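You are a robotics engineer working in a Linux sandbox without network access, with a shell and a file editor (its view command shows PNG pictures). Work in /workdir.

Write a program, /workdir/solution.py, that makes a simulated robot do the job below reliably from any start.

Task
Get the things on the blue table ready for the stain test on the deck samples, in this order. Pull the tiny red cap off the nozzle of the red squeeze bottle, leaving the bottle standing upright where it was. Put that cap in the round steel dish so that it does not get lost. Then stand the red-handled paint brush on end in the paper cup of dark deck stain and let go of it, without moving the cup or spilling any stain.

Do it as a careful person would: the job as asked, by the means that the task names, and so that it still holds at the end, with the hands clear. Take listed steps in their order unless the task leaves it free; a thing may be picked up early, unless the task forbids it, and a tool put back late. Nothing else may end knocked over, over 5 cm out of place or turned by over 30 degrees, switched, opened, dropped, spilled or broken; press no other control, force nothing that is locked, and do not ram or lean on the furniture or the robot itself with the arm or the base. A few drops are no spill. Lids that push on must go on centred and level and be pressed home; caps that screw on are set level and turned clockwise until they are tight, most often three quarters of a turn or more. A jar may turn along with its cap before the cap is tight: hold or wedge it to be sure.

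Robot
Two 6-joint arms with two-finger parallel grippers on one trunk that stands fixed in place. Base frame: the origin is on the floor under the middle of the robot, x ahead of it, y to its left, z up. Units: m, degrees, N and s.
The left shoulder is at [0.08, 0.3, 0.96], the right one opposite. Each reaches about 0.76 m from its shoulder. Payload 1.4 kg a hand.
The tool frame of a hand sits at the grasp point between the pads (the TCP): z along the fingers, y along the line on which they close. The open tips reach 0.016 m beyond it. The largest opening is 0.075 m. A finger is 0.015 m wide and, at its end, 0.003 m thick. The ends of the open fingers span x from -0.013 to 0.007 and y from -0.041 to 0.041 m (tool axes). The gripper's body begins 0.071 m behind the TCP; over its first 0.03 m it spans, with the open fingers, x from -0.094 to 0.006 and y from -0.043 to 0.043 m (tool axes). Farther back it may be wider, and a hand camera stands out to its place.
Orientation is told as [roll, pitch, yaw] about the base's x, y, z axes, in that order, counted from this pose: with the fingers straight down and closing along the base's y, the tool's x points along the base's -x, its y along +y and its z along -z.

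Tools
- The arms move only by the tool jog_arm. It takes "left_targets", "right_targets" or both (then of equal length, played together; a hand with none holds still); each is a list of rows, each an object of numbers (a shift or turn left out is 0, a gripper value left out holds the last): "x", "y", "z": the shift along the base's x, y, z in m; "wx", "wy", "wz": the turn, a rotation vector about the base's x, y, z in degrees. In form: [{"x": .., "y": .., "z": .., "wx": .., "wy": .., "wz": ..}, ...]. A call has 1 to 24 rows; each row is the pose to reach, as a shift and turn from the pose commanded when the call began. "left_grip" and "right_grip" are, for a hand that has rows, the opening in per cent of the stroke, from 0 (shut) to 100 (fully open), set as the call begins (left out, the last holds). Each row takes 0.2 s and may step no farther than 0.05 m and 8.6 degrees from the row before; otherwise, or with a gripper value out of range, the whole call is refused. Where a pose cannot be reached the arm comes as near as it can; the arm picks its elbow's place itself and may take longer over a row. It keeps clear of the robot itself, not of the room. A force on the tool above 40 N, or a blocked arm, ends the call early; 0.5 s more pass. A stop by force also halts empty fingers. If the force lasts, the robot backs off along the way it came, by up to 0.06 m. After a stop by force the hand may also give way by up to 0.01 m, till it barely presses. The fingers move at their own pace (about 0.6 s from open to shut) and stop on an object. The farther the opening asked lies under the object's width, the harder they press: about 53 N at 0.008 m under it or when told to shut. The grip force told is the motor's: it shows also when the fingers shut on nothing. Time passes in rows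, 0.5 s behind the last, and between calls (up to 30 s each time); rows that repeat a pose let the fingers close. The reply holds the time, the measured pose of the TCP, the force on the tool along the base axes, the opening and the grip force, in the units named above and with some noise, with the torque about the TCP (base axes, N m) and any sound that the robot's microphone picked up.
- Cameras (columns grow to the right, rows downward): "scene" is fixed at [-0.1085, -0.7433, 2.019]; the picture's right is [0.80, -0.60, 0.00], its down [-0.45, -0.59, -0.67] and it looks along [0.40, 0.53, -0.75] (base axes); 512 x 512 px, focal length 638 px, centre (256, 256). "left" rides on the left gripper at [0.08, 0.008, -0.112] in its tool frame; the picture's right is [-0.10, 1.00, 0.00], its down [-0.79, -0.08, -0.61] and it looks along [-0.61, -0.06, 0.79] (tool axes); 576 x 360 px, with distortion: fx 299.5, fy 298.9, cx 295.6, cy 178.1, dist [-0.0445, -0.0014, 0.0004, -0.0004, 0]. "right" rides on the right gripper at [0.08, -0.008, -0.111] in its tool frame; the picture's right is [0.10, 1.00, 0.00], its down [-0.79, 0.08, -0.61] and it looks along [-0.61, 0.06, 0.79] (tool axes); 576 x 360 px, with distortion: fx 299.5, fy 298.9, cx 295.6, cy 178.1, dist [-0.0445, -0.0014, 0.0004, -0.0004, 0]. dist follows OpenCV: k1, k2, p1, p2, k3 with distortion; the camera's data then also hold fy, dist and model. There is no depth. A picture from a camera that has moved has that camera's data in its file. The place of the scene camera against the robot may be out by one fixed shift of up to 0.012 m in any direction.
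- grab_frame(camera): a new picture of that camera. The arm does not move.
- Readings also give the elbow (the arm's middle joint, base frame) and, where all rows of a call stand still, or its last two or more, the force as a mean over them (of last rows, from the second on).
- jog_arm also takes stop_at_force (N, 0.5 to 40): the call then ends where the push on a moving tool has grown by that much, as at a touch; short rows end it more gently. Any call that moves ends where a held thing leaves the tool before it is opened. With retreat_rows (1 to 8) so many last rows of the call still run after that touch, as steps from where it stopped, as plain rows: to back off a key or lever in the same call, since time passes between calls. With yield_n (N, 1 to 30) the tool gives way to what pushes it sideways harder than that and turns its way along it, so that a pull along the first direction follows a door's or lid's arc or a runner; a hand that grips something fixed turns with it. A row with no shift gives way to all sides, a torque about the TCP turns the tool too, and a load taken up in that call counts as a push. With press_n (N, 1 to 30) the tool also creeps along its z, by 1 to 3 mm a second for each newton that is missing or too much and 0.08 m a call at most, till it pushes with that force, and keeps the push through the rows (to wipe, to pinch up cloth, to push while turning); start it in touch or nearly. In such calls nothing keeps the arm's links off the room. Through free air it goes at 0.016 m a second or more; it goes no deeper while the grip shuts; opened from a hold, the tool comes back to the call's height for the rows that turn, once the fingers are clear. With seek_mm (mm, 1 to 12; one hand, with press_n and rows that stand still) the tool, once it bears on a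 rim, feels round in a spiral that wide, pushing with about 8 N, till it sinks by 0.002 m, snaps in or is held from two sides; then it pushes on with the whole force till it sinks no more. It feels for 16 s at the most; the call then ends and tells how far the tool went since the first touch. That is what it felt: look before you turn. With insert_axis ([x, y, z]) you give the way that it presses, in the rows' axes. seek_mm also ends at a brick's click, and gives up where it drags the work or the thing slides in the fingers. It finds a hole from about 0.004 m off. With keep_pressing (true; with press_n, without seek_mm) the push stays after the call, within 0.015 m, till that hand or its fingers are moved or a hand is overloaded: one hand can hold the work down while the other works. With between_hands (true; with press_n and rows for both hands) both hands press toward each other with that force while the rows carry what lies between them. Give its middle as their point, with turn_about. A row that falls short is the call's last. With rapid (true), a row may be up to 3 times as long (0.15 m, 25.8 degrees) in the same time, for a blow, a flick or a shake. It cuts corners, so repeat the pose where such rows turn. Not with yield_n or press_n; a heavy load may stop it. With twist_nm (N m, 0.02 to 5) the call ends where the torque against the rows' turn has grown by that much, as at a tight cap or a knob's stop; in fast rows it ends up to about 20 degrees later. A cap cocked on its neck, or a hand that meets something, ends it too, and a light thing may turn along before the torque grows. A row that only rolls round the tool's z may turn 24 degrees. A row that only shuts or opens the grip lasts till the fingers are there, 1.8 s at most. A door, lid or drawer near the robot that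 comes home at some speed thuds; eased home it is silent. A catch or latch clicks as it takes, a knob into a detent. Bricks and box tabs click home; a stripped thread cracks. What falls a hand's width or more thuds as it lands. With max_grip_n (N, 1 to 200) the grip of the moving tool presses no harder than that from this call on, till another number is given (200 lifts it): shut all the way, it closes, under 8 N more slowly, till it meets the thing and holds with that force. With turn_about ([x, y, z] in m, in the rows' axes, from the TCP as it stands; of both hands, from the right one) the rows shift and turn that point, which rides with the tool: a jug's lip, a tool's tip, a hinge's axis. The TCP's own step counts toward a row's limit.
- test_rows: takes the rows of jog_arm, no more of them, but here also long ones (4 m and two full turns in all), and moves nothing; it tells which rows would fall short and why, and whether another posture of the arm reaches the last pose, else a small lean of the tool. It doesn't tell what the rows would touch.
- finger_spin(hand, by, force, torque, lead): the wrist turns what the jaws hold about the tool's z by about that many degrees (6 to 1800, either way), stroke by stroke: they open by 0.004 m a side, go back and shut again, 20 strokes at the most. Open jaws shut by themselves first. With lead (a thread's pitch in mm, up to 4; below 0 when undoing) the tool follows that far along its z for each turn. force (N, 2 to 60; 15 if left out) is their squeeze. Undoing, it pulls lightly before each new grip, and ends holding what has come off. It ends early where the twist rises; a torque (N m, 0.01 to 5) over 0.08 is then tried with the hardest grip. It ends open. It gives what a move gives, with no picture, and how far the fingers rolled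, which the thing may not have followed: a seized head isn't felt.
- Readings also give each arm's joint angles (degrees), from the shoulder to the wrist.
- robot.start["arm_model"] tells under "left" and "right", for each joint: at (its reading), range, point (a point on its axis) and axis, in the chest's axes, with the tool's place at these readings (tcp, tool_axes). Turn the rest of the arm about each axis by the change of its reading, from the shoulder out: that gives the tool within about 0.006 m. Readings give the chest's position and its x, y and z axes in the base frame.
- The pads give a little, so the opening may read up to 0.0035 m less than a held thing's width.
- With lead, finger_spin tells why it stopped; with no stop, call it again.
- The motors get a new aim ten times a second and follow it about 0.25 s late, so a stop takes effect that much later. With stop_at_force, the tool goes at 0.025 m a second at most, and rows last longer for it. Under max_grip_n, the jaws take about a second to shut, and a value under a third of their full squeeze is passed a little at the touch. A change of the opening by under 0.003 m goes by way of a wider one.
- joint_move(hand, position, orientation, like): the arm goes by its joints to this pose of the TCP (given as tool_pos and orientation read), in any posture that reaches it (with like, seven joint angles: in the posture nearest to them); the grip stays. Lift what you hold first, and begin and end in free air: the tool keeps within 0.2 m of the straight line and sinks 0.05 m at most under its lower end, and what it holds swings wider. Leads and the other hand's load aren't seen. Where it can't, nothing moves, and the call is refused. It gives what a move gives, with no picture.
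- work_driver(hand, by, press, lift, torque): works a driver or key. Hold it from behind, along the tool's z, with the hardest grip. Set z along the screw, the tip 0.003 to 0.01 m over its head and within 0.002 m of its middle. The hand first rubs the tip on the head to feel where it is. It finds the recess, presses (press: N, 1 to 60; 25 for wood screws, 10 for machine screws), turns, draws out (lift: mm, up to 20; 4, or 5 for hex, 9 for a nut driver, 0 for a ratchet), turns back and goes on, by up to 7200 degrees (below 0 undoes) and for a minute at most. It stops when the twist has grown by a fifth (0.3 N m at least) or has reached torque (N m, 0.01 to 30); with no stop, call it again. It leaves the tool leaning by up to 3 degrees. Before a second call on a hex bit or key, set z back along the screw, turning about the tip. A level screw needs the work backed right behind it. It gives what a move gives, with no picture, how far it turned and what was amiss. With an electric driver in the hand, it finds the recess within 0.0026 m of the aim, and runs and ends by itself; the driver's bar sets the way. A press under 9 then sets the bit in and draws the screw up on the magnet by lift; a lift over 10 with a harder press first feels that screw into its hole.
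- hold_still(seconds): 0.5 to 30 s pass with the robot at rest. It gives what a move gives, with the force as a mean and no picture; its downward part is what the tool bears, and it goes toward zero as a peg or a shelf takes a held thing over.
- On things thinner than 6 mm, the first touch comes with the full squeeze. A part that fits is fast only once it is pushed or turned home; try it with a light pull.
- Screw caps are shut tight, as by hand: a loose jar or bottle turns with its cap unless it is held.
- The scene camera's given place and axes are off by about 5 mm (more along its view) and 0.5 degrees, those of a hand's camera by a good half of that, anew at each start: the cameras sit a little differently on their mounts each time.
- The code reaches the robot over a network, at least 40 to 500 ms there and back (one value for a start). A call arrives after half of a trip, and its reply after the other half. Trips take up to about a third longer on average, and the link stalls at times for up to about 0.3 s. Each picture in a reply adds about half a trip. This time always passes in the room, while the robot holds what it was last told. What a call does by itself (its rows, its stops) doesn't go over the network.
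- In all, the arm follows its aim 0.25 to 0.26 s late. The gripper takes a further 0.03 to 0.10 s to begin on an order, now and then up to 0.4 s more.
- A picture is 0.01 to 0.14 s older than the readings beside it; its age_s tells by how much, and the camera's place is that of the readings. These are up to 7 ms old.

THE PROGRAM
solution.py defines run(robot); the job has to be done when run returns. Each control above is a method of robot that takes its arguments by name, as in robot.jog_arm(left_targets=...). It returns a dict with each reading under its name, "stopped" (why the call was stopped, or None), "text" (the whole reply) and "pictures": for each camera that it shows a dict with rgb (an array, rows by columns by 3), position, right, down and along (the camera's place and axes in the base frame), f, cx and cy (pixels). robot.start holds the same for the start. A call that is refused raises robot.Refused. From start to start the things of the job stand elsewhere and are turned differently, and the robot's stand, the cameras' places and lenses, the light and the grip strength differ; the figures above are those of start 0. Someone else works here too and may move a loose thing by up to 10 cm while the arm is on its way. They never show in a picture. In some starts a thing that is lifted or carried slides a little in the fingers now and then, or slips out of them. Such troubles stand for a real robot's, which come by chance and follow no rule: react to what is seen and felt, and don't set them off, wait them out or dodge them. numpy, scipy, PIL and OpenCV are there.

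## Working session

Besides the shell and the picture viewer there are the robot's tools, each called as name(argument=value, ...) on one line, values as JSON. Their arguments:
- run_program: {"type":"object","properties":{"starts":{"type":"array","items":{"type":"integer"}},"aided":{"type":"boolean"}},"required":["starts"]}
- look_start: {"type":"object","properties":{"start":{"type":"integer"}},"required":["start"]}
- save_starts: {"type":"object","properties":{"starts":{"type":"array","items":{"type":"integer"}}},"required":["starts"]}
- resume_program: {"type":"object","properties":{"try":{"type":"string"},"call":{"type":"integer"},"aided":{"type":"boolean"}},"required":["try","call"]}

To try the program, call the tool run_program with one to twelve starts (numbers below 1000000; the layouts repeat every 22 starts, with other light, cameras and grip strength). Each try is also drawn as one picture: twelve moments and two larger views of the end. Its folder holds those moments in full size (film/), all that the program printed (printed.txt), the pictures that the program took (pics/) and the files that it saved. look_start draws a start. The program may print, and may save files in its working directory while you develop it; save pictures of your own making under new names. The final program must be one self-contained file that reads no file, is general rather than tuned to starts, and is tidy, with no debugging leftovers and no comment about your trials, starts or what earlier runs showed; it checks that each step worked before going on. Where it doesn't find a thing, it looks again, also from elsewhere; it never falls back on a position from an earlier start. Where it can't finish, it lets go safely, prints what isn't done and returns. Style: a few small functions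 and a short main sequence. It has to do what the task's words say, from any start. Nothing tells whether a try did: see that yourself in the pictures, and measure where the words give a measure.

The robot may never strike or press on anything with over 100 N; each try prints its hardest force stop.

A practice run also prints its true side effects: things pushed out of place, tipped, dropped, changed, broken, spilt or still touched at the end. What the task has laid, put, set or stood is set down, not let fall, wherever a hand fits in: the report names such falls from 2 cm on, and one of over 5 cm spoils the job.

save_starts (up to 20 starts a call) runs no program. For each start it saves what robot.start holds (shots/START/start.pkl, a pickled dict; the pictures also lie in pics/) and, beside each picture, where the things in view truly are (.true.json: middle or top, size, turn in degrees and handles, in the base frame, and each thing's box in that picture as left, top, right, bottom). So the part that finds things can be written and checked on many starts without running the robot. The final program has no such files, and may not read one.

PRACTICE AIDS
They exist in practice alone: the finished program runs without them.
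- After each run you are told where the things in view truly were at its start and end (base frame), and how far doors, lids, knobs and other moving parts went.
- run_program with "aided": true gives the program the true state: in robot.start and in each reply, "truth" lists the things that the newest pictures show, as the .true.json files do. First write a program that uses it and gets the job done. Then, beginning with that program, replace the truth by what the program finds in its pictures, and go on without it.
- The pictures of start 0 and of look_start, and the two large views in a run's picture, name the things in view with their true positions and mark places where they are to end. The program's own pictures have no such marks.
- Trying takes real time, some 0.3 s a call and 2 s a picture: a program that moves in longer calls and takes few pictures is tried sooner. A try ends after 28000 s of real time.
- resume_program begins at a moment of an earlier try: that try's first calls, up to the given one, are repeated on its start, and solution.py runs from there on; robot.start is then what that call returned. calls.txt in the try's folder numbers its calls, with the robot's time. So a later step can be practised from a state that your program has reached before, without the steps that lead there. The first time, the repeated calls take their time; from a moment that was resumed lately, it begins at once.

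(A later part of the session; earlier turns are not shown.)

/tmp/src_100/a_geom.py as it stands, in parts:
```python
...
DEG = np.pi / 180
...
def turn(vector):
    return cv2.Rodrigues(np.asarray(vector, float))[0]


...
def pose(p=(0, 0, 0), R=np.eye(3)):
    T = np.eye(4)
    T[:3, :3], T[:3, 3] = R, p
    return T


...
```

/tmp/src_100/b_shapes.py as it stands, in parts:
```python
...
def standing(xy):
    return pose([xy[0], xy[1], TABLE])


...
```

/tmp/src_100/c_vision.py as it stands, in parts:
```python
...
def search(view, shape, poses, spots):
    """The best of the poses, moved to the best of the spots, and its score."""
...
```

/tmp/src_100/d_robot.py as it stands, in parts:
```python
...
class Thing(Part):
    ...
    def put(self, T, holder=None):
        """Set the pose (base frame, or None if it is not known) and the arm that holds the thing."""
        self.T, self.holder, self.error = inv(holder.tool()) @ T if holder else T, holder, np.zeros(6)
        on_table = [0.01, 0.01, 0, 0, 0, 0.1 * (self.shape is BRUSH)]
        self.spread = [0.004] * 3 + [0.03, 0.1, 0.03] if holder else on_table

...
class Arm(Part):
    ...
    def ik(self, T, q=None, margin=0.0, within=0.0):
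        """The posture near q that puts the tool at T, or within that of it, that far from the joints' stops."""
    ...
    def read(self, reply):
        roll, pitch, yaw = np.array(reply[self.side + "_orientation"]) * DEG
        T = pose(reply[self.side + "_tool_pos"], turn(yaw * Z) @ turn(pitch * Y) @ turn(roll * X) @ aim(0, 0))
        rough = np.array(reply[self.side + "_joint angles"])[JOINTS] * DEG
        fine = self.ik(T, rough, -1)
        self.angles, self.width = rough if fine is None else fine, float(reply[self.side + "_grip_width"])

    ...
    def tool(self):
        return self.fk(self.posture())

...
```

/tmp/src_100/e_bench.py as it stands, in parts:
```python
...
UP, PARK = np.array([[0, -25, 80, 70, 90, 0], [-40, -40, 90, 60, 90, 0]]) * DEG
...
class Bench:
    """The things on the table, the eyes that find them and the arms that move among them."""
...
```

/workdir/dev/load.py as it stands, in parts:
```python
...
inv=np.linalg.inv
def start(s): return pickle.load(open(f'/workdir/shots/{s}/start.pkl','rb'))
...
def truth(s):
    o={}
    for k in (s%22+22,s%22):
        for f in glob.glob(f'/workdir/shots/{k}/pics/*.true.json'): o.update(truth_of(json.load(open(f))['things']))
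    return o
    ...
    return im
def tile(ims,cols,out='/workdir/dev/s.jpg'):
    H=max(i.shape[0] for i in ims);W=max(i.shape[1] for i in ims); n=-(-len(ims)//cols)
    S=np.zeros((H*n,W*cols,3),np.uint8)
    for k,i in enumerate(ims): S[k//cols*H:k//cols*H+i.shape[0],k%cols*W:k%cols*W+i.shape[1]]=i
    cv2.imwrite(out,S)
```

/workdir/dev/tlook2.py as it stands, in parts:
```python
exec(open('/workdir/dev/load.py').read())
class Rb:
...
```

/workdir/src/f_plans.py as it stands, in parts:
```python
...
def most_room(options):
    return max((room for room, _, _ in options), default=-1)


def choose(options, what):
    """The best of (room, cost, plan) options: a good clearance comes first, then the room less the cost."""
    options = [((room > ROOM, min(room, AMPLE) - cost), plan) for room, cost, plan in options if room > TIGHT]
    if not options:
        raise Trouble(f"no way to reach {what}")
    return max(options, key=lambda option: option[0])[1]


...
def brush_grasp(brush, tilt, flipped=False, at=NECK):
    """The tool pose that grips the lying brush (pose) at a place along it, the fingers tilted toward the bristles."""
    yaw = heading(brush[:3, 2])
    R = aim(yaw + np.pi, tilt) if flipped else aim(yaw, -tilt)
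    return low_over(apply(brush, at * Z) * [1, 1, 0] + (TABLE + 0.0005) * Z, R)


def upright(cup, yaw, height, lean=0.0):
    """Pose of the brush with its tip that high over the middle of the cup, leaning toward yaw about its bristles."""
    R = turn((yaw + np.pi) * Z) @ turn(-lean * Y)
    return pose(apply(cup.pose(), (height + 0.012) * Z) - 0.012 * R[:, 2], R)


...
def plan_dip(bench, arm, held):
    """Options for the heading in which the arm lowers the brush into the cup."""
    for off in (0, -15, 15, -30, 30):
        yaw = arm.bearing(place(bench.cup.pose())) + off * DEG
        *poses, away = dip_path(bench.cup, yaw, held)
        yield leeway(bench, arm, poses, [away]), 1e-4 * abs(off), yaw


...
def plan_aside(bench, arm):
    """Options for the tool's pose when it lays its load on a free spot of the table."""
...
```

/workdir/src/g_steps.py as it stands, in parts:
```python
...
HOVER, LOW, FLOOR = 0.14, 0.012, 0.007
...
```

run_program(starts=[208,209,210,211,212,213,214,215,216,217,218,219])

```text
start 208: the program ran to its end; ended at 290 s after 181 calls; force stops 0; side effects: none; picture: runs/100_start208/film.png
truly, at the start (base frame, m): red squeeze bottle middle [0.704, 0.296, 1.006], turned -103.0 degrees; nozzle cap middle [0.704, 0.296, 1.119], turned -103.0 degrees; steel parts dish middle [0.525, 0.231, 0.921], turned 172.0 degrees; paint brush middle [0.377, -0.138, 0.908], turned 105.0 degrees; stain cup top [0.578, -0.197, 0.905], turned -7.0 degrees; cup of deck stain middle [0.578, -0.197, 0.956], turned -7.0 degrees
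truly, at the end (base frame, m): red squeeze bottle middle [0.704, 0.295, 1.006], turned -103.0 degrees; nozzle cap middle [0.524, 0.23, 0.918], turned -98.0 degrees; steel parts dish middle [0.525, 0.231, 0.921], turned 172.0 degrees; paint brush middle [0.606, -0.191, 1.01], turned -168.0 degrees; stain cup top [0.578, -0.197, 0.905], turned -7.0 degrees
truly, parts that move: drill chuck turns from 0 (shut) to 360 (open) degrees: 0 at the start, 0 to 0 on the way, 0 at the end; drill clutch ring turns from 0 (shut) to 330 (open) degrees: 210 at the start, 210 to 210 on the way, 210 at the end; drill trigger slides from 0 (shut) to 8 (open) mm: -0 at the start, -0 to -0 on the way, -0 at the end; drill direction switch slides from 0 (shut) to 6 (open) mm: 0 at the start, 0 to 0 on the way, 0 at the end
Could not yet stand the brush in the cup: the brush slipped out of the fingers.
Could not yet stand the brush in the cup: the brush slipped out of the fingers.
All done.

start 209: the program ran to its end; ended at 263 s after 158 calls; force stops 0; side effects: none; picture: runs/100_start209/film.png
truly, at the start (base frame, m): red squeeze bottle middle [0.801, 0.212, 1.006], turned -88.0 degrees; nozzle cap middle [0.801, 0.212, 1.119], turned -88.0 degrees; steel parts dish middle [0.42, 0.071, 0.921], turned -146.0 degrees; paint brush middle [0.508, -0.166, 0.908], turned -144.0 degrees; cup of deck stain middle [0.697, -0.241, 0.956], turned -149.0 degrees
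truly, at the end (base frame, m): red squeeze bottle middle [0.801, 0.212, 1.006], turned -88.0 degrees; nozzle cap middle [0.409, 0.079, 0.92], turned -126.0 degrees; steel parts dish middle [0.42, 0.071, 0.921], turned -146.0 degrees; paint brush middle [0.726, -0.24, 1.01], turned -178.0 degrees; stain cup top [0.697, -0.241, 0.905], turned -149.0 degrees
truly, parts that move: drill clutch ring turns from 0 (shut) to 330 (open) degrees: 210 at the start, 210 to 210 on the way, 210 at the end; drill direction switch slides from 0 (shut) to 6 (open) mm: 0 at the start, 0 to 0 on the way, 0 at the end; drill chuck turns from 0 (shut) to 360 (open) degrees: 0 at the start, 0 to 0 on the way, 0 at the end; stain remover spray trigger turns from 0 (shut) to 20 (open) degrees: -0 at the start, -0 to -0 on the way, -0 at the end
Could not yet stand the brush in the cup: the brush has been moved.
All done.

start 210: the program ran to its end; ended at 152 s after 116 calls; force stops 0; side effects: none; picture: runs/100_start210/film.png
truly, at the start (base frame, m): red squeeze bottle middle [0.654, 0.133, 1.006], turned -92.0 degrees; steel parts dish middle [0.455, 0.199, 0.921], turned -87.0 degrees; paint brush middle [0.43, -0.055, 0.908], turned 110.0 degrees; stain cup top [0.686, -0.322, 0.905], turned -122.0 degrees; cup of deck stain middle [0.686, -0.322, 0.956], turned -122.0 degrees
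truly, at the end (base frame, m): red squeeze bottle middle [0.654, 0.132, 1.006], turned -92.0 degrees; steel parts dish middle [0.455, 0.199, 0.921], turned -87.0 degrees; paint brush middle [0.716, -0.325, 1.009], turned 175.0 degrees; stain cup top [0.686, -0.323, 0.905], turned -121.0 degrees
truly, parts that move: drill chuck turns from 0 (shut) to 360 (open) degrees: 0 at the start, 0 to 0 on the way, 0 at the end; drill clutch ring turns from 0 (shut) to 330 (open) degrees: 210 at the start, 210 to 210 on the way, 210 at the end; drill direction switch slides from 0 (shut) to 6 (open) mm: 0 at the start, 0 to 0 on the way, 0 at the end; drill trigger slides from 0 (shut) to 8 (open) mm: -0 at the start, -0 to -0 on the way, -0 at the end; stain remover spray trigger turns from 0 (shut) to 20 (open) degrees: -0 at the start, -0 to -0 on the way, -0 at the end
All done.

start 211: the program ran to its end; ended at 190 s after 125 calls; force stops 0; side effects: none; picture: runs/100_start211/film.png
truly, at the start (base frame, m): red squeeze bottle middle [0.649, 0.181, 1.006], turned 60.0 degrees; nozzle cap middle [0.649, 0.181, 1.119], turned 60.0 degrees; steel parts dish middle [0.469, 0.203, 0.921], turned 161.0 degrees; paint brush middle [0.351, -0.191, 0.908], turned -85.0 degrees; cup of deck stain middle [0.505, -0.269, 0.956], turned 36.0 degrees
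truly, at the end (base frame, m): red squeeze bottle middle [0.649, 0.181, 1.006], turned 60.0 degrees; steel parts dish middle [0.469, 0.203, 0.921], turned 161.0 degrees; paint brush middle [0.537, -0.271, 1.01], turned -177.0 degrees; stain cup top [0.508, -0.273, 0.905], turned 34.0 degrees; cup of deck stain middle [0.508, -0.273, 0.956], turned 34.0 degrees
truly, parts that move: drill chuck turns from 0 (shut) to 360 (open) degrees: 0 at the start, 0 to 0 on the way, 0 at the end; drill clutch ring turns from 0 (shut) to 330 (open) degrees: 210 at the start, 210 to 210 on the way, 210 at the end; drill direction switch slides from 0 (shut) to 6 (open) mm: 0 at the start, 0 to 0 on the way, 0 at the end; drill trigger slides from 0 (shut) to 8 (open) mm: -0 at the start, -0 to -0 on the way, -0 at the end
Could not yet stand the brush in the cup: the brush has been moved.
All done.

start 212: the program ran to its end; ended at 219 s after 146 calls; force stops 0; side effects: stain brush is still touched; picture: runs/100_start212/film.png
truly, at the start (base frame, m): red squeeze bottle middle [0.652, -0.12, 1.006], turned 26.0 degrees; steel parts dish middle [0.417, 0.129, 0.921], turned -141.0 degrees; paint brush middle [0.512, -0.285, 0.908], turned 24.0 degrees; cup of deck stain middle [0.582, -0.429, 0.956], turned -145.0 degrees
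truly, at the end (base frame, m): red squeeze bottle middle [0.652, -0.119, 1.006], turned 26.0 degrees; steel parts dish middle [0.417, 0.129, 0.921], turned -141.0 degrees; paint brush middle [0.604, -0.434, 1.171], turned 167.0 degrees; stain cup top [0.582, -0.429, 0.905], turned -145.0 degrees; cup of deck stain middle [0.582, -0.429, 0.956], turned -145.0 degrees; treated pine sample middle [0.877, -0.408, 0.988], turned -90.0 degrees; composite deck sample middle [0.877, -0.554, 0.988], turned -91.0 degrees; pine plank middle [0.882, -0.417, 0.957], turned -90.0 degrees; plastic deck sample middle [0.877, -0.262, 0.988], turned -89.0 degrees; pine plank middle [0.881, -0.418, 0.919], turned -90.0 degrees
truly, parts that move: drill direction switch slides from 0 (shut) to 6 (open) mm: 0 at the start, 0 to 0 on the way, 0 at the end; drill trigger slides from 0 (shut) to 8 (open) mm: -0 at the start, -0 to -0 on the way, -0 at the end; drill clutch ring turns from 0 (shut) to 330 (open) degrees: 210 at the start, 210 to 210 on the way, 210 at the end; drill chuck turns from 0 (shut) to 360 (open) degrees: 0 at the start, 0 to 0 on the way, 0 at the end; stain remover spray trigger turns from 0 (shut) to 20 (open) degrees: -0 at the start, -0 to -0 on the way, -0 at the end
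Could not yet stand the brush in the cup: the brush is not seen over the cup.
Could not yet stand the brush in the cup: no way to reach a free spot.
Could not yet stand the brush in the cup: no way to reach a free spot.
Could not yet stand the brush in the cup: no way to reach a free spot.
Could not yet stand the brush in the cup: no way to reach a free spot.
Could not yet stand the brush in the cup: no way to reach a free spot.
Could not yet stand the brush in the cup: no way to reach a free spot.
Could not yet stand the brush in the cup: no way to reach a free spot.
Could not yet stand the brush in the cup: no way to reach a free spot.
Could not yet stand the brush in the cup: no way to reach a free spot.
Could not yet lay down what is held: no way to reach a free spot.
Could not yet lay down what is held: no way to reach a free spot.
Not done: stand the brush in the cup.

start 213: the program ran to its end; ended at 188 s after 137 calls; force stops 0; side effects: none; picture: runs/100_start213/film.png
truly, at the start (base frame, m): red squeeze bottle middle [0.673, 0.089, 1.006], turned 10.0 degrees; steel parts dish middle [0.388, 0.155, 0.921], turned -145.0 degrees; paint brush middle [0.393, -0.118, 0.908], turned 70.0 degrees; stain cup top [0.63, -0.225, 0.905], turned 18.0 degrees
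truly, at the end (base frame, m): red squeeze bottle middle [0.673, 0.089, 1.006], turned 10.0 degrees; steel parts dish middle [0.388, 0.155, 0.921], turned -145.0 degrees; paint brush middle [0.66, -0.222, 1.009], turned -173.0 degrees; stain cup top [0.63, -0.225, 0.905], turned 19.0 degrees
truly, parts that move: drill chuck turns from 0 (shut) to 360 (open) degrees: 0 at the start, 0 to 0 on the way, 0 at the end; drill clutch ring turns from 0 (shut) to 330 (open) degrees: 210 at the start, 210 to 210 on the way, 210 at the end; drill direction switch slides from 0 (shut) to 6 (open) mm: 0 at the start, 0 to 0 on the way, 0 at the end; drill trigger slides from 0 (shut) to 8 (open) mm: -0 at the start, -0 to -0 on the way, -0 at the end
All done.

start 214: the program ran to its end; ended at 169 s after 112 calls; force stops 0; side effects: none; picture: runs/100_start214/film.png
truly, at the start (base frame, m): red squeeze bottle middle [0.571, -0.044, 1.006], turned 48.0 degrees; nozzle cap middle [0.571, -0.044, 1.119], turned 48.0 degrees; steel parts dish middle [0.372, 0.109, 0.921], turned -35.0 degrees; paint brush middle [0.362, -0.164, 0.908], turned -86.0 degrees; cup of deck stain middle [0.492, -0.307, 0.956], turned -48.0 degrees
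truly, at the end (base frame, m): red squeeze bottle middle [0.571, -0.044, 1.006], turned 48.0 degrees; nozzle cap middle [0.386, 0.102, 0.918], turned 61.0 degrees; steel parts dish middle [0.372, 0.109, 0.921], turned -35.0 degrees; paint brush middle [0.521, -0.307, 1.01], turned 179.0 degrees; stain cup top [0.492, -0.307, 0.905], turned -48.0 degrees; cup of deck stain middle [0.492, -0.307, 0.956], turned -48.0 degrees
truly, parts that move: drill clutch ring turns from 0 (shut) to 330 (open) degrees: 210 at the start, 210 to 210 on the way, 210 at the end; drill direction switch slides from 0 (shut) to 6 (open) mm: 0 at the start, 0 to 0 on the way, 0 at the end; drill chuck turns from 0 (shut) to 360 (open) degrees: 0 at the start, 0 to 0 on the way, 0 at the end; drill trigger slides from 0 (shut) to 8 (open) mm: -0 at the start, -0 to -0 on the way, -0 at the end
All done.

start 215: the program ran to its end; ended at 150 s after 113 calls; force stops 0; side effects: none; picture: runs/100_start215/film.png
truly, at the start (base frame, m): red squeeze bottle middle [0.659, 0.153, 1.006], turned 84.0 degrees; nozzle cap middle [0.659, 0.153, 1.119], turned 84.0 degrees; steel parts dish middle [0.484, 0.243, 0.921], turned 171.0 degrees; paint brush middle [0.363, -0.18, 0.908], turned 73.0 degrees; stain cup top [0.598, -0.227, 0.905], turned -161.0 degrees; cup of deck stain middle [0.598, -0.227, 0.956], turned -161.0 degrees
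truly, at the end (base frame, m): red squeeze bottle middle [0.659, 0.153, 1.006], turned 84.0 degrees; nozzle cap middle [0.511, 0.239, 0.918], turned 82.0 degrees; steel parts dish middle [0.484, 0.243, 0.921], turned 171.0 degrees; paint brush middle [0.628, -0.223, 1.009], turned -171.0 degrees; stain cup top [0.598, -0.227, 0.905], turned -161.0 degrees
truly, parts that move: drill chuck turns from 0 (shut) to 360 (open) degrees: 0 at the start, 0 to 0 on the way, 0 at the end; drill clutch ring turns from 0 (shut) to 330 (open) degrees: 210 at the start, 210 to 210 on the way, 210 at the end; drill direction switch slides from 0 (shut) to 6 (open) mm: 0 at the start, 0 to 0 on the way, 0 at the end; drill trigger slides from 0 (shut) to 8 (open) mm: -0 at the start, -0 to -0 on the way, -0 at the end; stain remover spray trigger turns from 0 (shut) to 20 (open) degrees: -0 at the start, -0 to -0 on the way, -0 at the end
All done.

start 216: the program ran to its end; ended at 149 s after 112 calls; force stops 0; side effects: none; picture: runs/100_start216/film.png
truly, at the start (base frame, m): red squeeze bottle middle [0.659, 0.111, 1.006], turned -74.0 degrees; nozzle cap middle [0.659, 0.111, 1.119], turned -74.0 degrees; steel parts dish middle [0.364, 0.124, 0.921], turned 97.0 degrees; paint brush middle [0.426, -0.161, 0.908], turned -163.0 degrees; stain cup top [0.641, -0.239, 0.905], turned 68.0 degrees
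truly, at the end (base frame, m): red squeeze bottle middle [0.659, 0.111, 1.006], turned -74.0 degrees; steel parts dish middle [0.364, 0.124, 0.921], turned 97.0 degrees; paint brush middle [0.671, -0.237, 1.009], turned -175.0 degrees; stain cup top [0.641, -0.239, 0.905], turned 68.0 degrees
truly, parts that move: drill chuck turns from 0 (shut) to 360 (open) degrees: 0 at the start, 0 to 0 on the way, 0 at the end; drill clutch ring turns from 0 (shut) to 330 (open) degrees: 210 at the start, 210 to 210 on the way, 210 at the end; drill direction switch slides from 0 (shut) to 6 (open) mm: 0 at the start, 0 to 0 on the way, 0 at the end; drill trigger slides from 0 (shut) to 8 (open) mm: -0 at the start, -0 to -0 on the way, -0 at the end; stain remover spray trigger turns from 0 (shut) to 20 (open) degrees: -0 at the start, -0 to -0 on the way, -0 at the end
All done.

start 217: the program ran to its end; ended at 254 s after 145 calls; force stops 0; side effects: none; picture: runs/100_start217/film.png
truly, at the start (base frame, m): red squeeze bottle middle [0.636, 0.189, 1.006], turned 141.0 degrees; nozzle cap middle [0.636, 0.189, 1.119], turned 141.0 degrees; steel parts dish middle [0.444, 0.233, 0.921], turned -34.0 degrees; paint brush middle [0.492, 0.008, 0.908], turned 164.0 degrees; stain cup top [0.66, -0.172, 0.905], turned -3.0 degrees
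truly, at the end (base frame, m): red squeeze bottle middle [0.636, 0.189, 1.006], turned 141.0 degrees; steel parts dish middle [0.444, 0.233, 0.921], turned -34.0 degrees; paint brush middle [0.69, -0.167, 1.009], turned -170.0 degrees; stain cup top [0.66, -0.172, 0.905], turned -3.0 degrees
truly, parts that move: drill chuck turns from 0 (shut) to 360 (open) degrees: 0 at the start, 0 to 0 on the way, 0 at the end; drill clutch ring turns from 0 (shut) to 330 (open) degrees: 210 at the start, 210 to 210 on the way, 210 at the end; drill direction switch slides from 0 (shut) to 6 (open) mm: 0 at the start, 0 to 0 on the way, 0 at the end; drill trigger slides from 0 (shut) to 8 (open) mm: -0 at the start, -0 to -0 on the way, -0 at the end; stain remover spray trigger turns from 0 (shut) to 20 (open) degrees: -0 at the start, -0 to -0 on the way, -0 at the end
All done.

start 218: the program ran to its end; ended at 453 s after 253 calls; force stops 0; side effects: none; picture: runs/100_start218/film.png
truly, at the start (base frame, m): red squeeze bottle middle [0.672, 0.127, 1.006], turned -27.0 degrees; steel parts dish middle [0.521, 0.153, 0.921], turned -101.0 degrees; paint brush middle [0.468, -0.027, 0.908], turned 176.0 degrees; cup of deck stain middle [0.542, -0.187, 0.956], turned 88.0 degrees
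truly, at the end (base frame, m): red squeeze bottle middle [0.672, 0.127, 1.006], turned -27.0 degrees; steel parts dish middle [0.521, 0.153, 0.921], turned -101.0 degrees; paint brush middle [0.571, -0.181, 1.01], turned -169.0 degrees; stain cup top [0.543, -0.187, 0.905], turned 88.0 degrees
truly, parts that move: drill clutch ring turns from 0 (shut) to 330 (open) degrees: 210 at the start, 210 to 210 on the way, 210 at the end; drill direction switch slides from 0 (shut) to 6 (open) mm: 0 at the start, 0 to 0 on the way, 0 at the end; drill trigger slides from 0 (shut) to 8 (open) mm: -0 at the start, -0 to -0 on the way, -0 at the end; drill chuck turns from 0 (shut) to 360 (open) degrees: 0 at the start, 0 to 0 on the way, 0 at the end
Could not yet stand the brush in the cup: the brush has been moved.
Could not yet stand the brush in the cup: the brush has been moved.
Could not yet stand the brush in the cup: the brush is not where the left hand looks for it.
Could not yet stand the brush in the cup: the brush slipped out of the fingers.
All done.

start 219: the program ran to its end; ended at 242 s after 151 calls; force stops 0; side effects: none; picture: runs/100_start219/film.png
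truly, at the start (base frame, m): red squeeze bottle middle [0.698, 0.02, 1.006], turned 78.0 degrees; steel parts dish middle [0.531, 0.13, 0.921], turned 150.0 degrees; paint brush middle [0.353, -0.2, 0.908], turned -82.0 degrees; stain cup top [0.522, -0.065, 0.905], turned 91.0 degrees; cup of deck stain middle [0.522, -0.065, 0.956], turned 91.0 degrees
truly, at the end (base frame, m): red squeeze bottle middle [0.698, 0.02, 1.006], turned 78.0 degrees; nozzle cap middle [0.53, 0.13, 0.918], turned 69.0 degrees; steel parts dish middle [0.531, 0.13, 0.921], turned 150.0 degrees; paint brush middle [0.549, -0.052, 1.009], turned -155.0 degrees; stain cup top [0.522, -0.065, 0.905], turned 90.0 degrees
truly, parts that move: drill direction switch slides from 0 (shut) to 6 (open) mm: 0 at the start, 0 to 0 on the way, 0 at the end; drill clutch ring turns from 0 (shut) to 330 (open) degrees: 210 at the start, 210 to 210 on the way, 210 at the end; drill trigger slides from 0 (shut) to 8 (open) mm: -0 at the start, -0 to -0 on the way, -0 at the end; drill chuck turns from 0 (shut) to 360 (open) degrees: 0 at the start, 0 to 0 on the way, 0 at the end
Could not yet stand the brush in the cup: the brush has been moved.
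All done.
```

```bash
cd /workdir; ls runs/100_start212/pics/*.png | tail -12 | xargs -n1 basename | tr '\n' ' '; tail -22 runs/100_start212/calls.txt | tr '\n' ';'; python3 - <<'E'
import cv2,glob,numpy as np
fs=sorted(glob.glob('/workdir/runs/100_start212/pics/*.png'))[-6:]
t=[]
for f in fs:
    im=cv2.imread(f); im=im[76:436] if im.shape[0]==512 else im
    im=cv2.copyMakeBorder(im,0,0,0,576-im.shape[1],0); cv2.putText(im,f.split('/')[-1],(3,16),0,.6,(0,255,255),2); t.append(im)
cv2.imwrite('/workdir/dev/s.jpg',np.vstack([np.hstack(t[:3]),np.hstack(t[3:])]))
E
```

```text
140_left.png 141_scene.png 142_right.png 146_left.png 147_scene.png 148_right.png 152_left.png 153_scene.png 154_right.png 157_left.png 158_scene.png 159_right.png 125 190.2 s grab_frame;126 190.6 s grab_frame;127 193.0 s jog_arm;128 194.0 s jog_arm;129 194.9 s jog_arm;130 195.1 s grab_frame;131 195.5 s grab_frame;132 195.9 s grab_frame;133 198.2 s jog_arm;134 199.1 s jog_arm;135 200.0 s jog_arm;136 200.3 s grab_frame;137 200.6 s grab_frame;138 201.0 s grab_frame;139 204.5 s jog_arm;140 205.4 s jog_arm;141 205.6 s grab_frame;142 206.1 s grab_frame;143 206.4 s grab_frame;144 210.8 s jog_arm;145 216.3 s jog_arm;146 218.5 s jog_arm;
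```

View /workdir/dev/s.jpg

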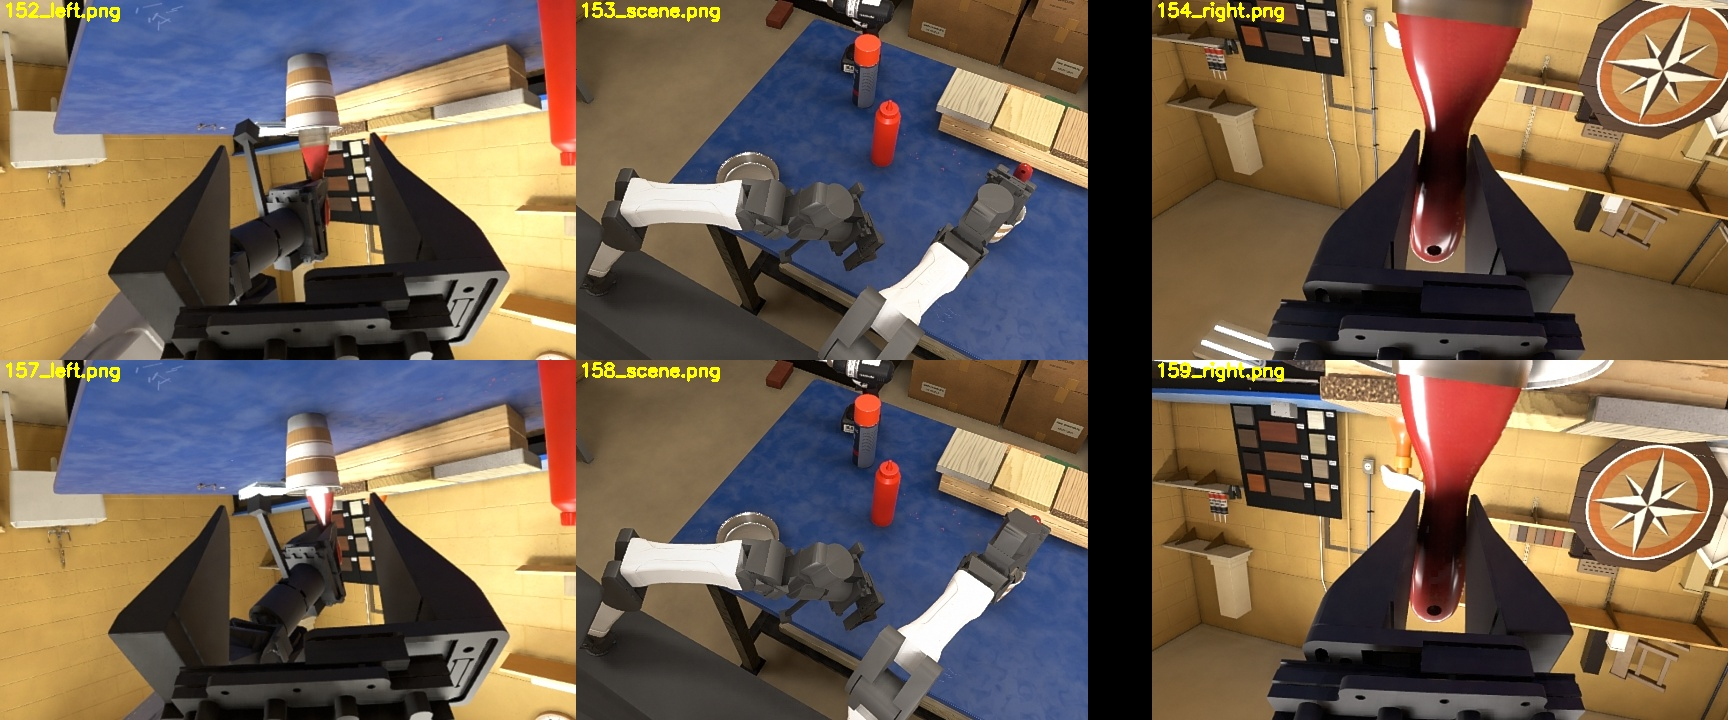

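```bash
cd /workdir; cat dev/load.py; cat > dev/t212.py <<'E'
exec(open('/workdir/dev/load.py').read())
class Rb:
    def __init__(s,k): s.start=start(k)
for k in (14,7,12,21):
    b=Bench(Rb(k)); tr=truth(k)
    for t in b.things: t.put(tr.get(t.name,standing((.63,-.225))))
    for a in b.arms: a.angles=PARK.copy()
    w,arm=b.arms; held0=inv(brush_grasp(b.brush.pose(),4*DEG))@b.brush.pose(); yaw=choose(plan_dip(b,arm,held0),'')
    arm.angles=arm.ik(upright(b.cup,yaw,HOVER+.03)@inv(held0)); arm.width=.024; arm.load=b.brush; row=[]
    for sw in range(-60,61,15):
        held=pose(R=turn(sw*DEG*Y))@held0; b.brush.put(arm.tool()@held,arm)
        row.append('%d:%.0f/%.0f'%(sw,1000*most_room(plan_dip(b,arm,held)),1000*most_room(plan_aside(b,arm))))
    print(k,' '.join(row))
E
python3 dev/t212.py
python3 - <<'E'
import glob,re,numpy as np
S=[]
for f in sorted(glob.glob('/workdir/runs/0[5-9]*/trace.txt')):
    for l in open(f):
        m=re.search(r"dip_brush/locate \['brush'\] \[\[([\d.]+)\], \[([\d.]+)\], \[([\d.]+)\]\]",l)
        if m: S.append([float(x) for x in m.groups()])
S=np.array(S); print(len(S),'own',np.percentile(S[:,2],[0,1,5,25,50]),'outside',np.percentile(S[:,:2].max(1),[0,1,5,25,50]))
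E
```

```text
import pickle,json,glob,sys,os,time
for _f in sorted(glob.glob('/workdir/src/*.py')): exec(compile(open(_f).read(),_f,'exec'))
np.set_printoptions(precision=4,suppress=True,linewidth=170)
inv=np.linalg.inv
def start(s): return pickle.load(open(f'/workdir/shots/{s}/start.pkl','rb'))
def truth_of(t):
    o={}
    for x in t:
        n=x['name']; c=x.get('centre',x.get('top'))
        if n.startswith('red sq'): o['bottle']=standing(c)
        if n.startswith('steel'): o['dish']=standing(c)
        if n.startswith('paint b'): o['brush']=lying(c,x['yaw']*DEG)
        if n.startswith('cup') or n.startswith('stain cup'): o['cup']=standing(c)
    return o
def truth(s):
    o={}
    for k in (s%22+22,s%22):
        for f in glob.glob(f'/workdir/shots/{k}/pics/*.true.json'): o.update(truth_of(json.load(open(f))['things']))
    return o
def pic(f):
    d=json.load(open(f[:-4]+'.json')); d['rgb']=cv2.imread(f)[:,:,::-1]; return d
def draw(view,items,z=1,crop=None):
    im=cv2.resize(view.rgb[:,:,::-1].clip(0,255).astype(np.uint8),None,fx=z,fy=z,interpolation=cv2.INTER_CUBIC); allp=[]
    for sh,T in items:
        p,n,l,c=outline(view,sh,T); uv=view.project(apply(T,p)); allp+=list(uv)
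        for q in uv: cv2.circle(im,tuple(np.rint((q+.5)*z-.5).astype(int).tolist()),1 if z>1 else 0,(0,255,0),-1)
    if crop:
        c=(np.clip(np.min(allp,0),0,view.size)+np.clip(np.max(allp,0),0,view.size))/2*z
        im=cv2.getRectSubPix(im,crop,tuple(np.rint(c).tolist()))
    return im
def tile(ims,cols,out='/workdir/dev/s.jpg'):
    H=max(i.shape[0] for i in ims);W=max(i.shape[1] for i in ims); n=-(-len(ims)//cols)
    S=np.zeros((H*n,W*cols,3),np.uint8)
    for k,i in enumerate(ims): S[k//cols*H:k//cols*H+i.shape[0],k%cols*W:k%cols*W+i.shape[1]]=i
    cv2.imwrite(out,S)
14 -60:-1000/-29 -45:-1000/1 -30:-1000/29 -15:36/52 0:34/69 15:19/78 30:-1000/57 45:-1000/23 60:-1000/-13
7 -60:-1000/-29 -45:-1000/1 -30:29/29 -15:36/52 0:34/69 15:19/78 30:-1000/57 45:-1000/23 60:-1000/-13
12 -60:-1000/-29 -45:-1000/1 -30:-1000/29 -15:-1000/52 0:34/69 15:19/78 30:-4/57 45:-1000/23 60:-1000/-13
21 -60:-1000/-29 -45:-1000/1 -30:17/29 -15:36/52 0:34/69 15:19/78 30:-1000/57 45:-1000/23 60:-1000/-13
305 own [0.19  0.604 0.76  0.86  0.9  ] outside [0.59   0.6108 0.672  0.78   0.83  ]
```

```bash
cd /workdir && md5sum solution.py && wc -l src/*.py && cat src/e_bench.py
```

```text
6aa08fc80d05ad80d107fd86afed21ef  solution.py
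   70 src/a_geom.py
   65 src/b_shapes.py
  242 src/c_vision.py
  236 src/d_robot.py
  184 src/e_bench.py
  172 src/f_plans.py
  303 src/g_steps.py
 1272 total
# ---------------------------------------------------------------- the bench

SEEN = 0.55  # the share of an outline that shows a thing to be there
SPOTS = grid((0.33, 0.006), (0.55, 0.006), (0, 1)) + [0.58, -0.08, 0]
UP, PARK = np.array([[0, -25, 80, 70, 90, 0], [-40, -40, 90, 60, 90, 0]]) * DEG
LOOKOUTS = np.array([[30, -10, 76, 84, 90, 0], [5, -25, 88, 82, 90, 0], [45, -25, 88, 82, 90, 0]]) * DEG
MARGIN = 6 * DEG
PASSING = 0.024  # the room that a moving hand or load needs
DISH_FLOOR = 0.017


def raised(q, angle):
    """The posture with the whole arm swung up about the shoulder."""
    return q - [0, angle, 0, 0, 0, 0]


def raisings(arm, q):
    """The posture, and the same raised by steps for as long as the wrist stays in front of the shoulder."""
    return [q] + [up for up in (raised(q, angle * DEG) for angle in range(8, 60, 8)) if arm.overhang(up) > 0.08]


def apart(spheres, others):
    """The room between the spheres of two arms, less what the robot keeps between them by itself."""
    return (norm(spheres[:, None, :3] - others[:, :3], axis=-1) - spheres[:, 3:] - others[:, 3]).min() - 0.02


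class Bench:
    """The things on the table, the eyes that find them and the arms that move among them."""

    def __init__(self, robot):
        self.robot, self.scene, self.arms = robot, SceneCamera(robot), [Arm(robot, "left"), Arm(robot, "right")]
        self.bottle, self.dish = Thing("bottle", CAPPED_BOTTLE), Thing("dish", DISH)
        self.cup, self.brush, self.cap = Thing("cup", CUP), Thing("brush", BRUSH), Thing("cap", CAP)
        self.things = [self.bottle, self.dish, self.cup, self.brush]
        self.used_lookouts = []

    def other(self, arm):
        return self.arms[arm is self.arms[0]]

    def dish_floor(self):
        return apply(self.dish.pose(), DISH_FLOOR * Z)

    def in_dish(self, point):
        return bool(norm((point - self.dish_floor())[:2]) < 0.065)

    def known(self):
        return [thing for thing in self.things if thing.T is not None and not thing.holder]

    def find(self, thing, views, within=np.inf):
        """Search the views for a thing, within a distance of its last place. Returns whether it was found."""
        poses, spots = [standing((0, 0))], SPOTS
        if thing.holder:
            tool, T = thing.holder.tool(), thing.pose()
            poses = [nudge(T, rotation=swing * DEG * tool[:3, 1], about=place(tool)) for swing in range(-60, 61, 3)]
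            spots = grid((0.008, 0.004), (0.008, 0.004), (0.03, 0.005))
        elif thing is self.brush:
            poses = [lying((0, 0), yaw * DEG) for yaw in range(0, 360, 10)]
        if thing.T is not None and not thing.holder:
            spots = SPOTS[norm((SPOTS - thing.middle())[:, :2], axis=1) < within]
        for view in views:
            score, T = search(view, thing.shape, poses, spots)
            if score > (0.45 if thing in (self.dish, self.brush) else 0.72):
                candidate = Thing(thing.name, thing.shape, T, thing.holder)
                if fit([view], [candidate], [candidate], 4) > SEEN:
                    thing.put(candidate.pose(), thing.holder)
                    return True
        return False

    def locate(self, thing, views, arm=None):
        """Fit a thing and an arm's error to new views, searching them if need be. Returns whether they show it."""
        if thing is self.cap:
            return self.spot_cap(views[0])
        parts = [thing, arm] if arm else [thing]
        for search_again in (True, False):
            before = [part.error for part in parts]
            shares = fit(views, [thing], parts).ravel()
            if (shares[:2].max() if thing.holder else shares[0]) > SEEN:
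                return True
            for part, error in zip(parts, before):
                part.error = error
            if not (search_again and self.find(thing, views, 0.13)):
                return False

    def spot_cap(self, view):
        """Place the fallen cap at the nearest red speck that the view shows. Returns whether there is one."""
        was = place(self.cap.pose())
        spots = [spot for spot, _ in red_specks(view, was[2]) if norm(spot - was) < 0.024]
        if spots:
            self.cap.put(pose(min(spots, key=lambda spot: norm(spot - was))))
        return bool(spots)

    def watch(self, thing, arm, arm_moved=True):
        """Measure a thing with an arm's camera and the scene camera; it has to be about where it was."""
        was, views = thing.middle(), [arm.look(), self.scene.look()]
        if not self.locate(thing, views, arm if arm_moved else None):
            raise Trouble(f"the {thing.name} is not where the {arm.side} hand looks for it")
        if norm(thing.middle() - was) > 0.025:
            raise Trouble(f"the {thing.name} has been moved")
        return views

    def refresh(self):
        """Notice things that have been moved; returns those that the scene camera does not show."""
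        views = [self.scene.look()]
        return [thing for thing in self.known() if not self.locate(thing, views)]

    def look_around(self):
        """Views of the table from the scene camera and from the free hands."""
        views = [self.scene.look()]
        for arm in self.arms:
            if not arm.load:
                for q in LOOKOUTS:
                    self.travel(arm, q)
                    arm.calibrate()
                    views.append(arm.look())
                self.travel(arm, PARK)
        return views

    def survey(self):
        """Find the things, and with them the errors of the arms and the cameras."""
        for arm in self.arms:
            arm.follow([UP, PARK])
        views = self.look_around()
        for thing in self.things:
            self.find(thing, views[:1])
        fit(views, self.known(), [self.scene, *self.arms, *self.known(), *views[1:]], 36)
        for arm in self.arms:
            arm.spread = [0.4 * DEG] * 6
        for thing in self.things:
            if thing.T is None:
                self.find(thing, views[1:])

    def require(self, *things):
        """Make sure of the things' places, looking from the hands for any that the scene camera does not show."""
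        unseen = self.refresh()
        missing = [thing for thing in things if thing in unseen or thing.T is None]
        views = self.look_around() if missing else []
        for thing in missing:
            if not self.find(thing, views):
                raise Trouble(f"the {thing.name} was not found")

    def gaps(self, centres, radii, ignore=()):
        """The room between each sphere and the things that stand on the table."""
        gaps = np.ones(len(centres))
        for thing in (self.bottle, self.dish, self.cup):
            if thing not in ignore and thing.T is not None:
                away = centres - place(thing.pose())
                out, over = norm(away[:, :2], axis=1) - thing.shape.radius, away[:, 2] - thing.shape.height
                gaps = np.minimum(gaps, np.hypot(np.maximum(out, 0), np.maximum(over, 0)) - radii)
        return gaps

    def room(self, arm, postures, ignore=(), opening=None):
        """The least room that the arm has to the things, the other arm and the table in these postures.

        With an opening, the fingers are at work: they may touch the table, and the load is left out.
        """
        if any(q is None for q in postures):
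            return -1
        spheres, others = np.array([arm.spheres(q, opening) for q in postures]), self.other(arm).spheres()
        above = (spheres[..., 2] - spheres[..., 3] - TABLE)[:, FINGER_SPHERES * bool(opening):]
        spheres = spheres.reshape(-1, 4)
        return min(self.gaps(spheres[:, :3], spheres[:, 3], ignore).min(), apart(spheres, others), above.min())

    def travel(self, arm, goal, pace=0.04):
        """Go to a posture by the lowest route that keeps clear; only the rise and the descent may be tight."""
        if goal is None:
            raise Trouble(f"the {arm.side} arm does not reach")
        start = arm.posture()
        wanted = min(0.04, self.room(arm, [start, goal]) - 0.004)
        vias = itertools.product(raisings(arm, start), raisings(arm, goal))
        routes = []
        for via in sorted(vias, key=lambda via: sorted((place(arm.fk(q))[2] for q in via), reverse=True)):
            route = [*via, goal]
            up, across, down = (self.room(arm, np.linspace(a, b, 14)) for a, b in zip([start] + route, route))
            spare = min(up - wanted, across - max(wanted, PASSING), down - wanted)
            routes.append((spare, min(up, across, down), route))
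            if spare > 0:
                break
        _, room, route = max(routes, key=lambda option: option[0])
        if room < min(0.005, wanted):
            raise Trouble(f"the {arm.side} arm has no clear way")
        arm.follow(route, pace)
        arm.command = arm.fk(arm.angles)  # in free air the two agree
```

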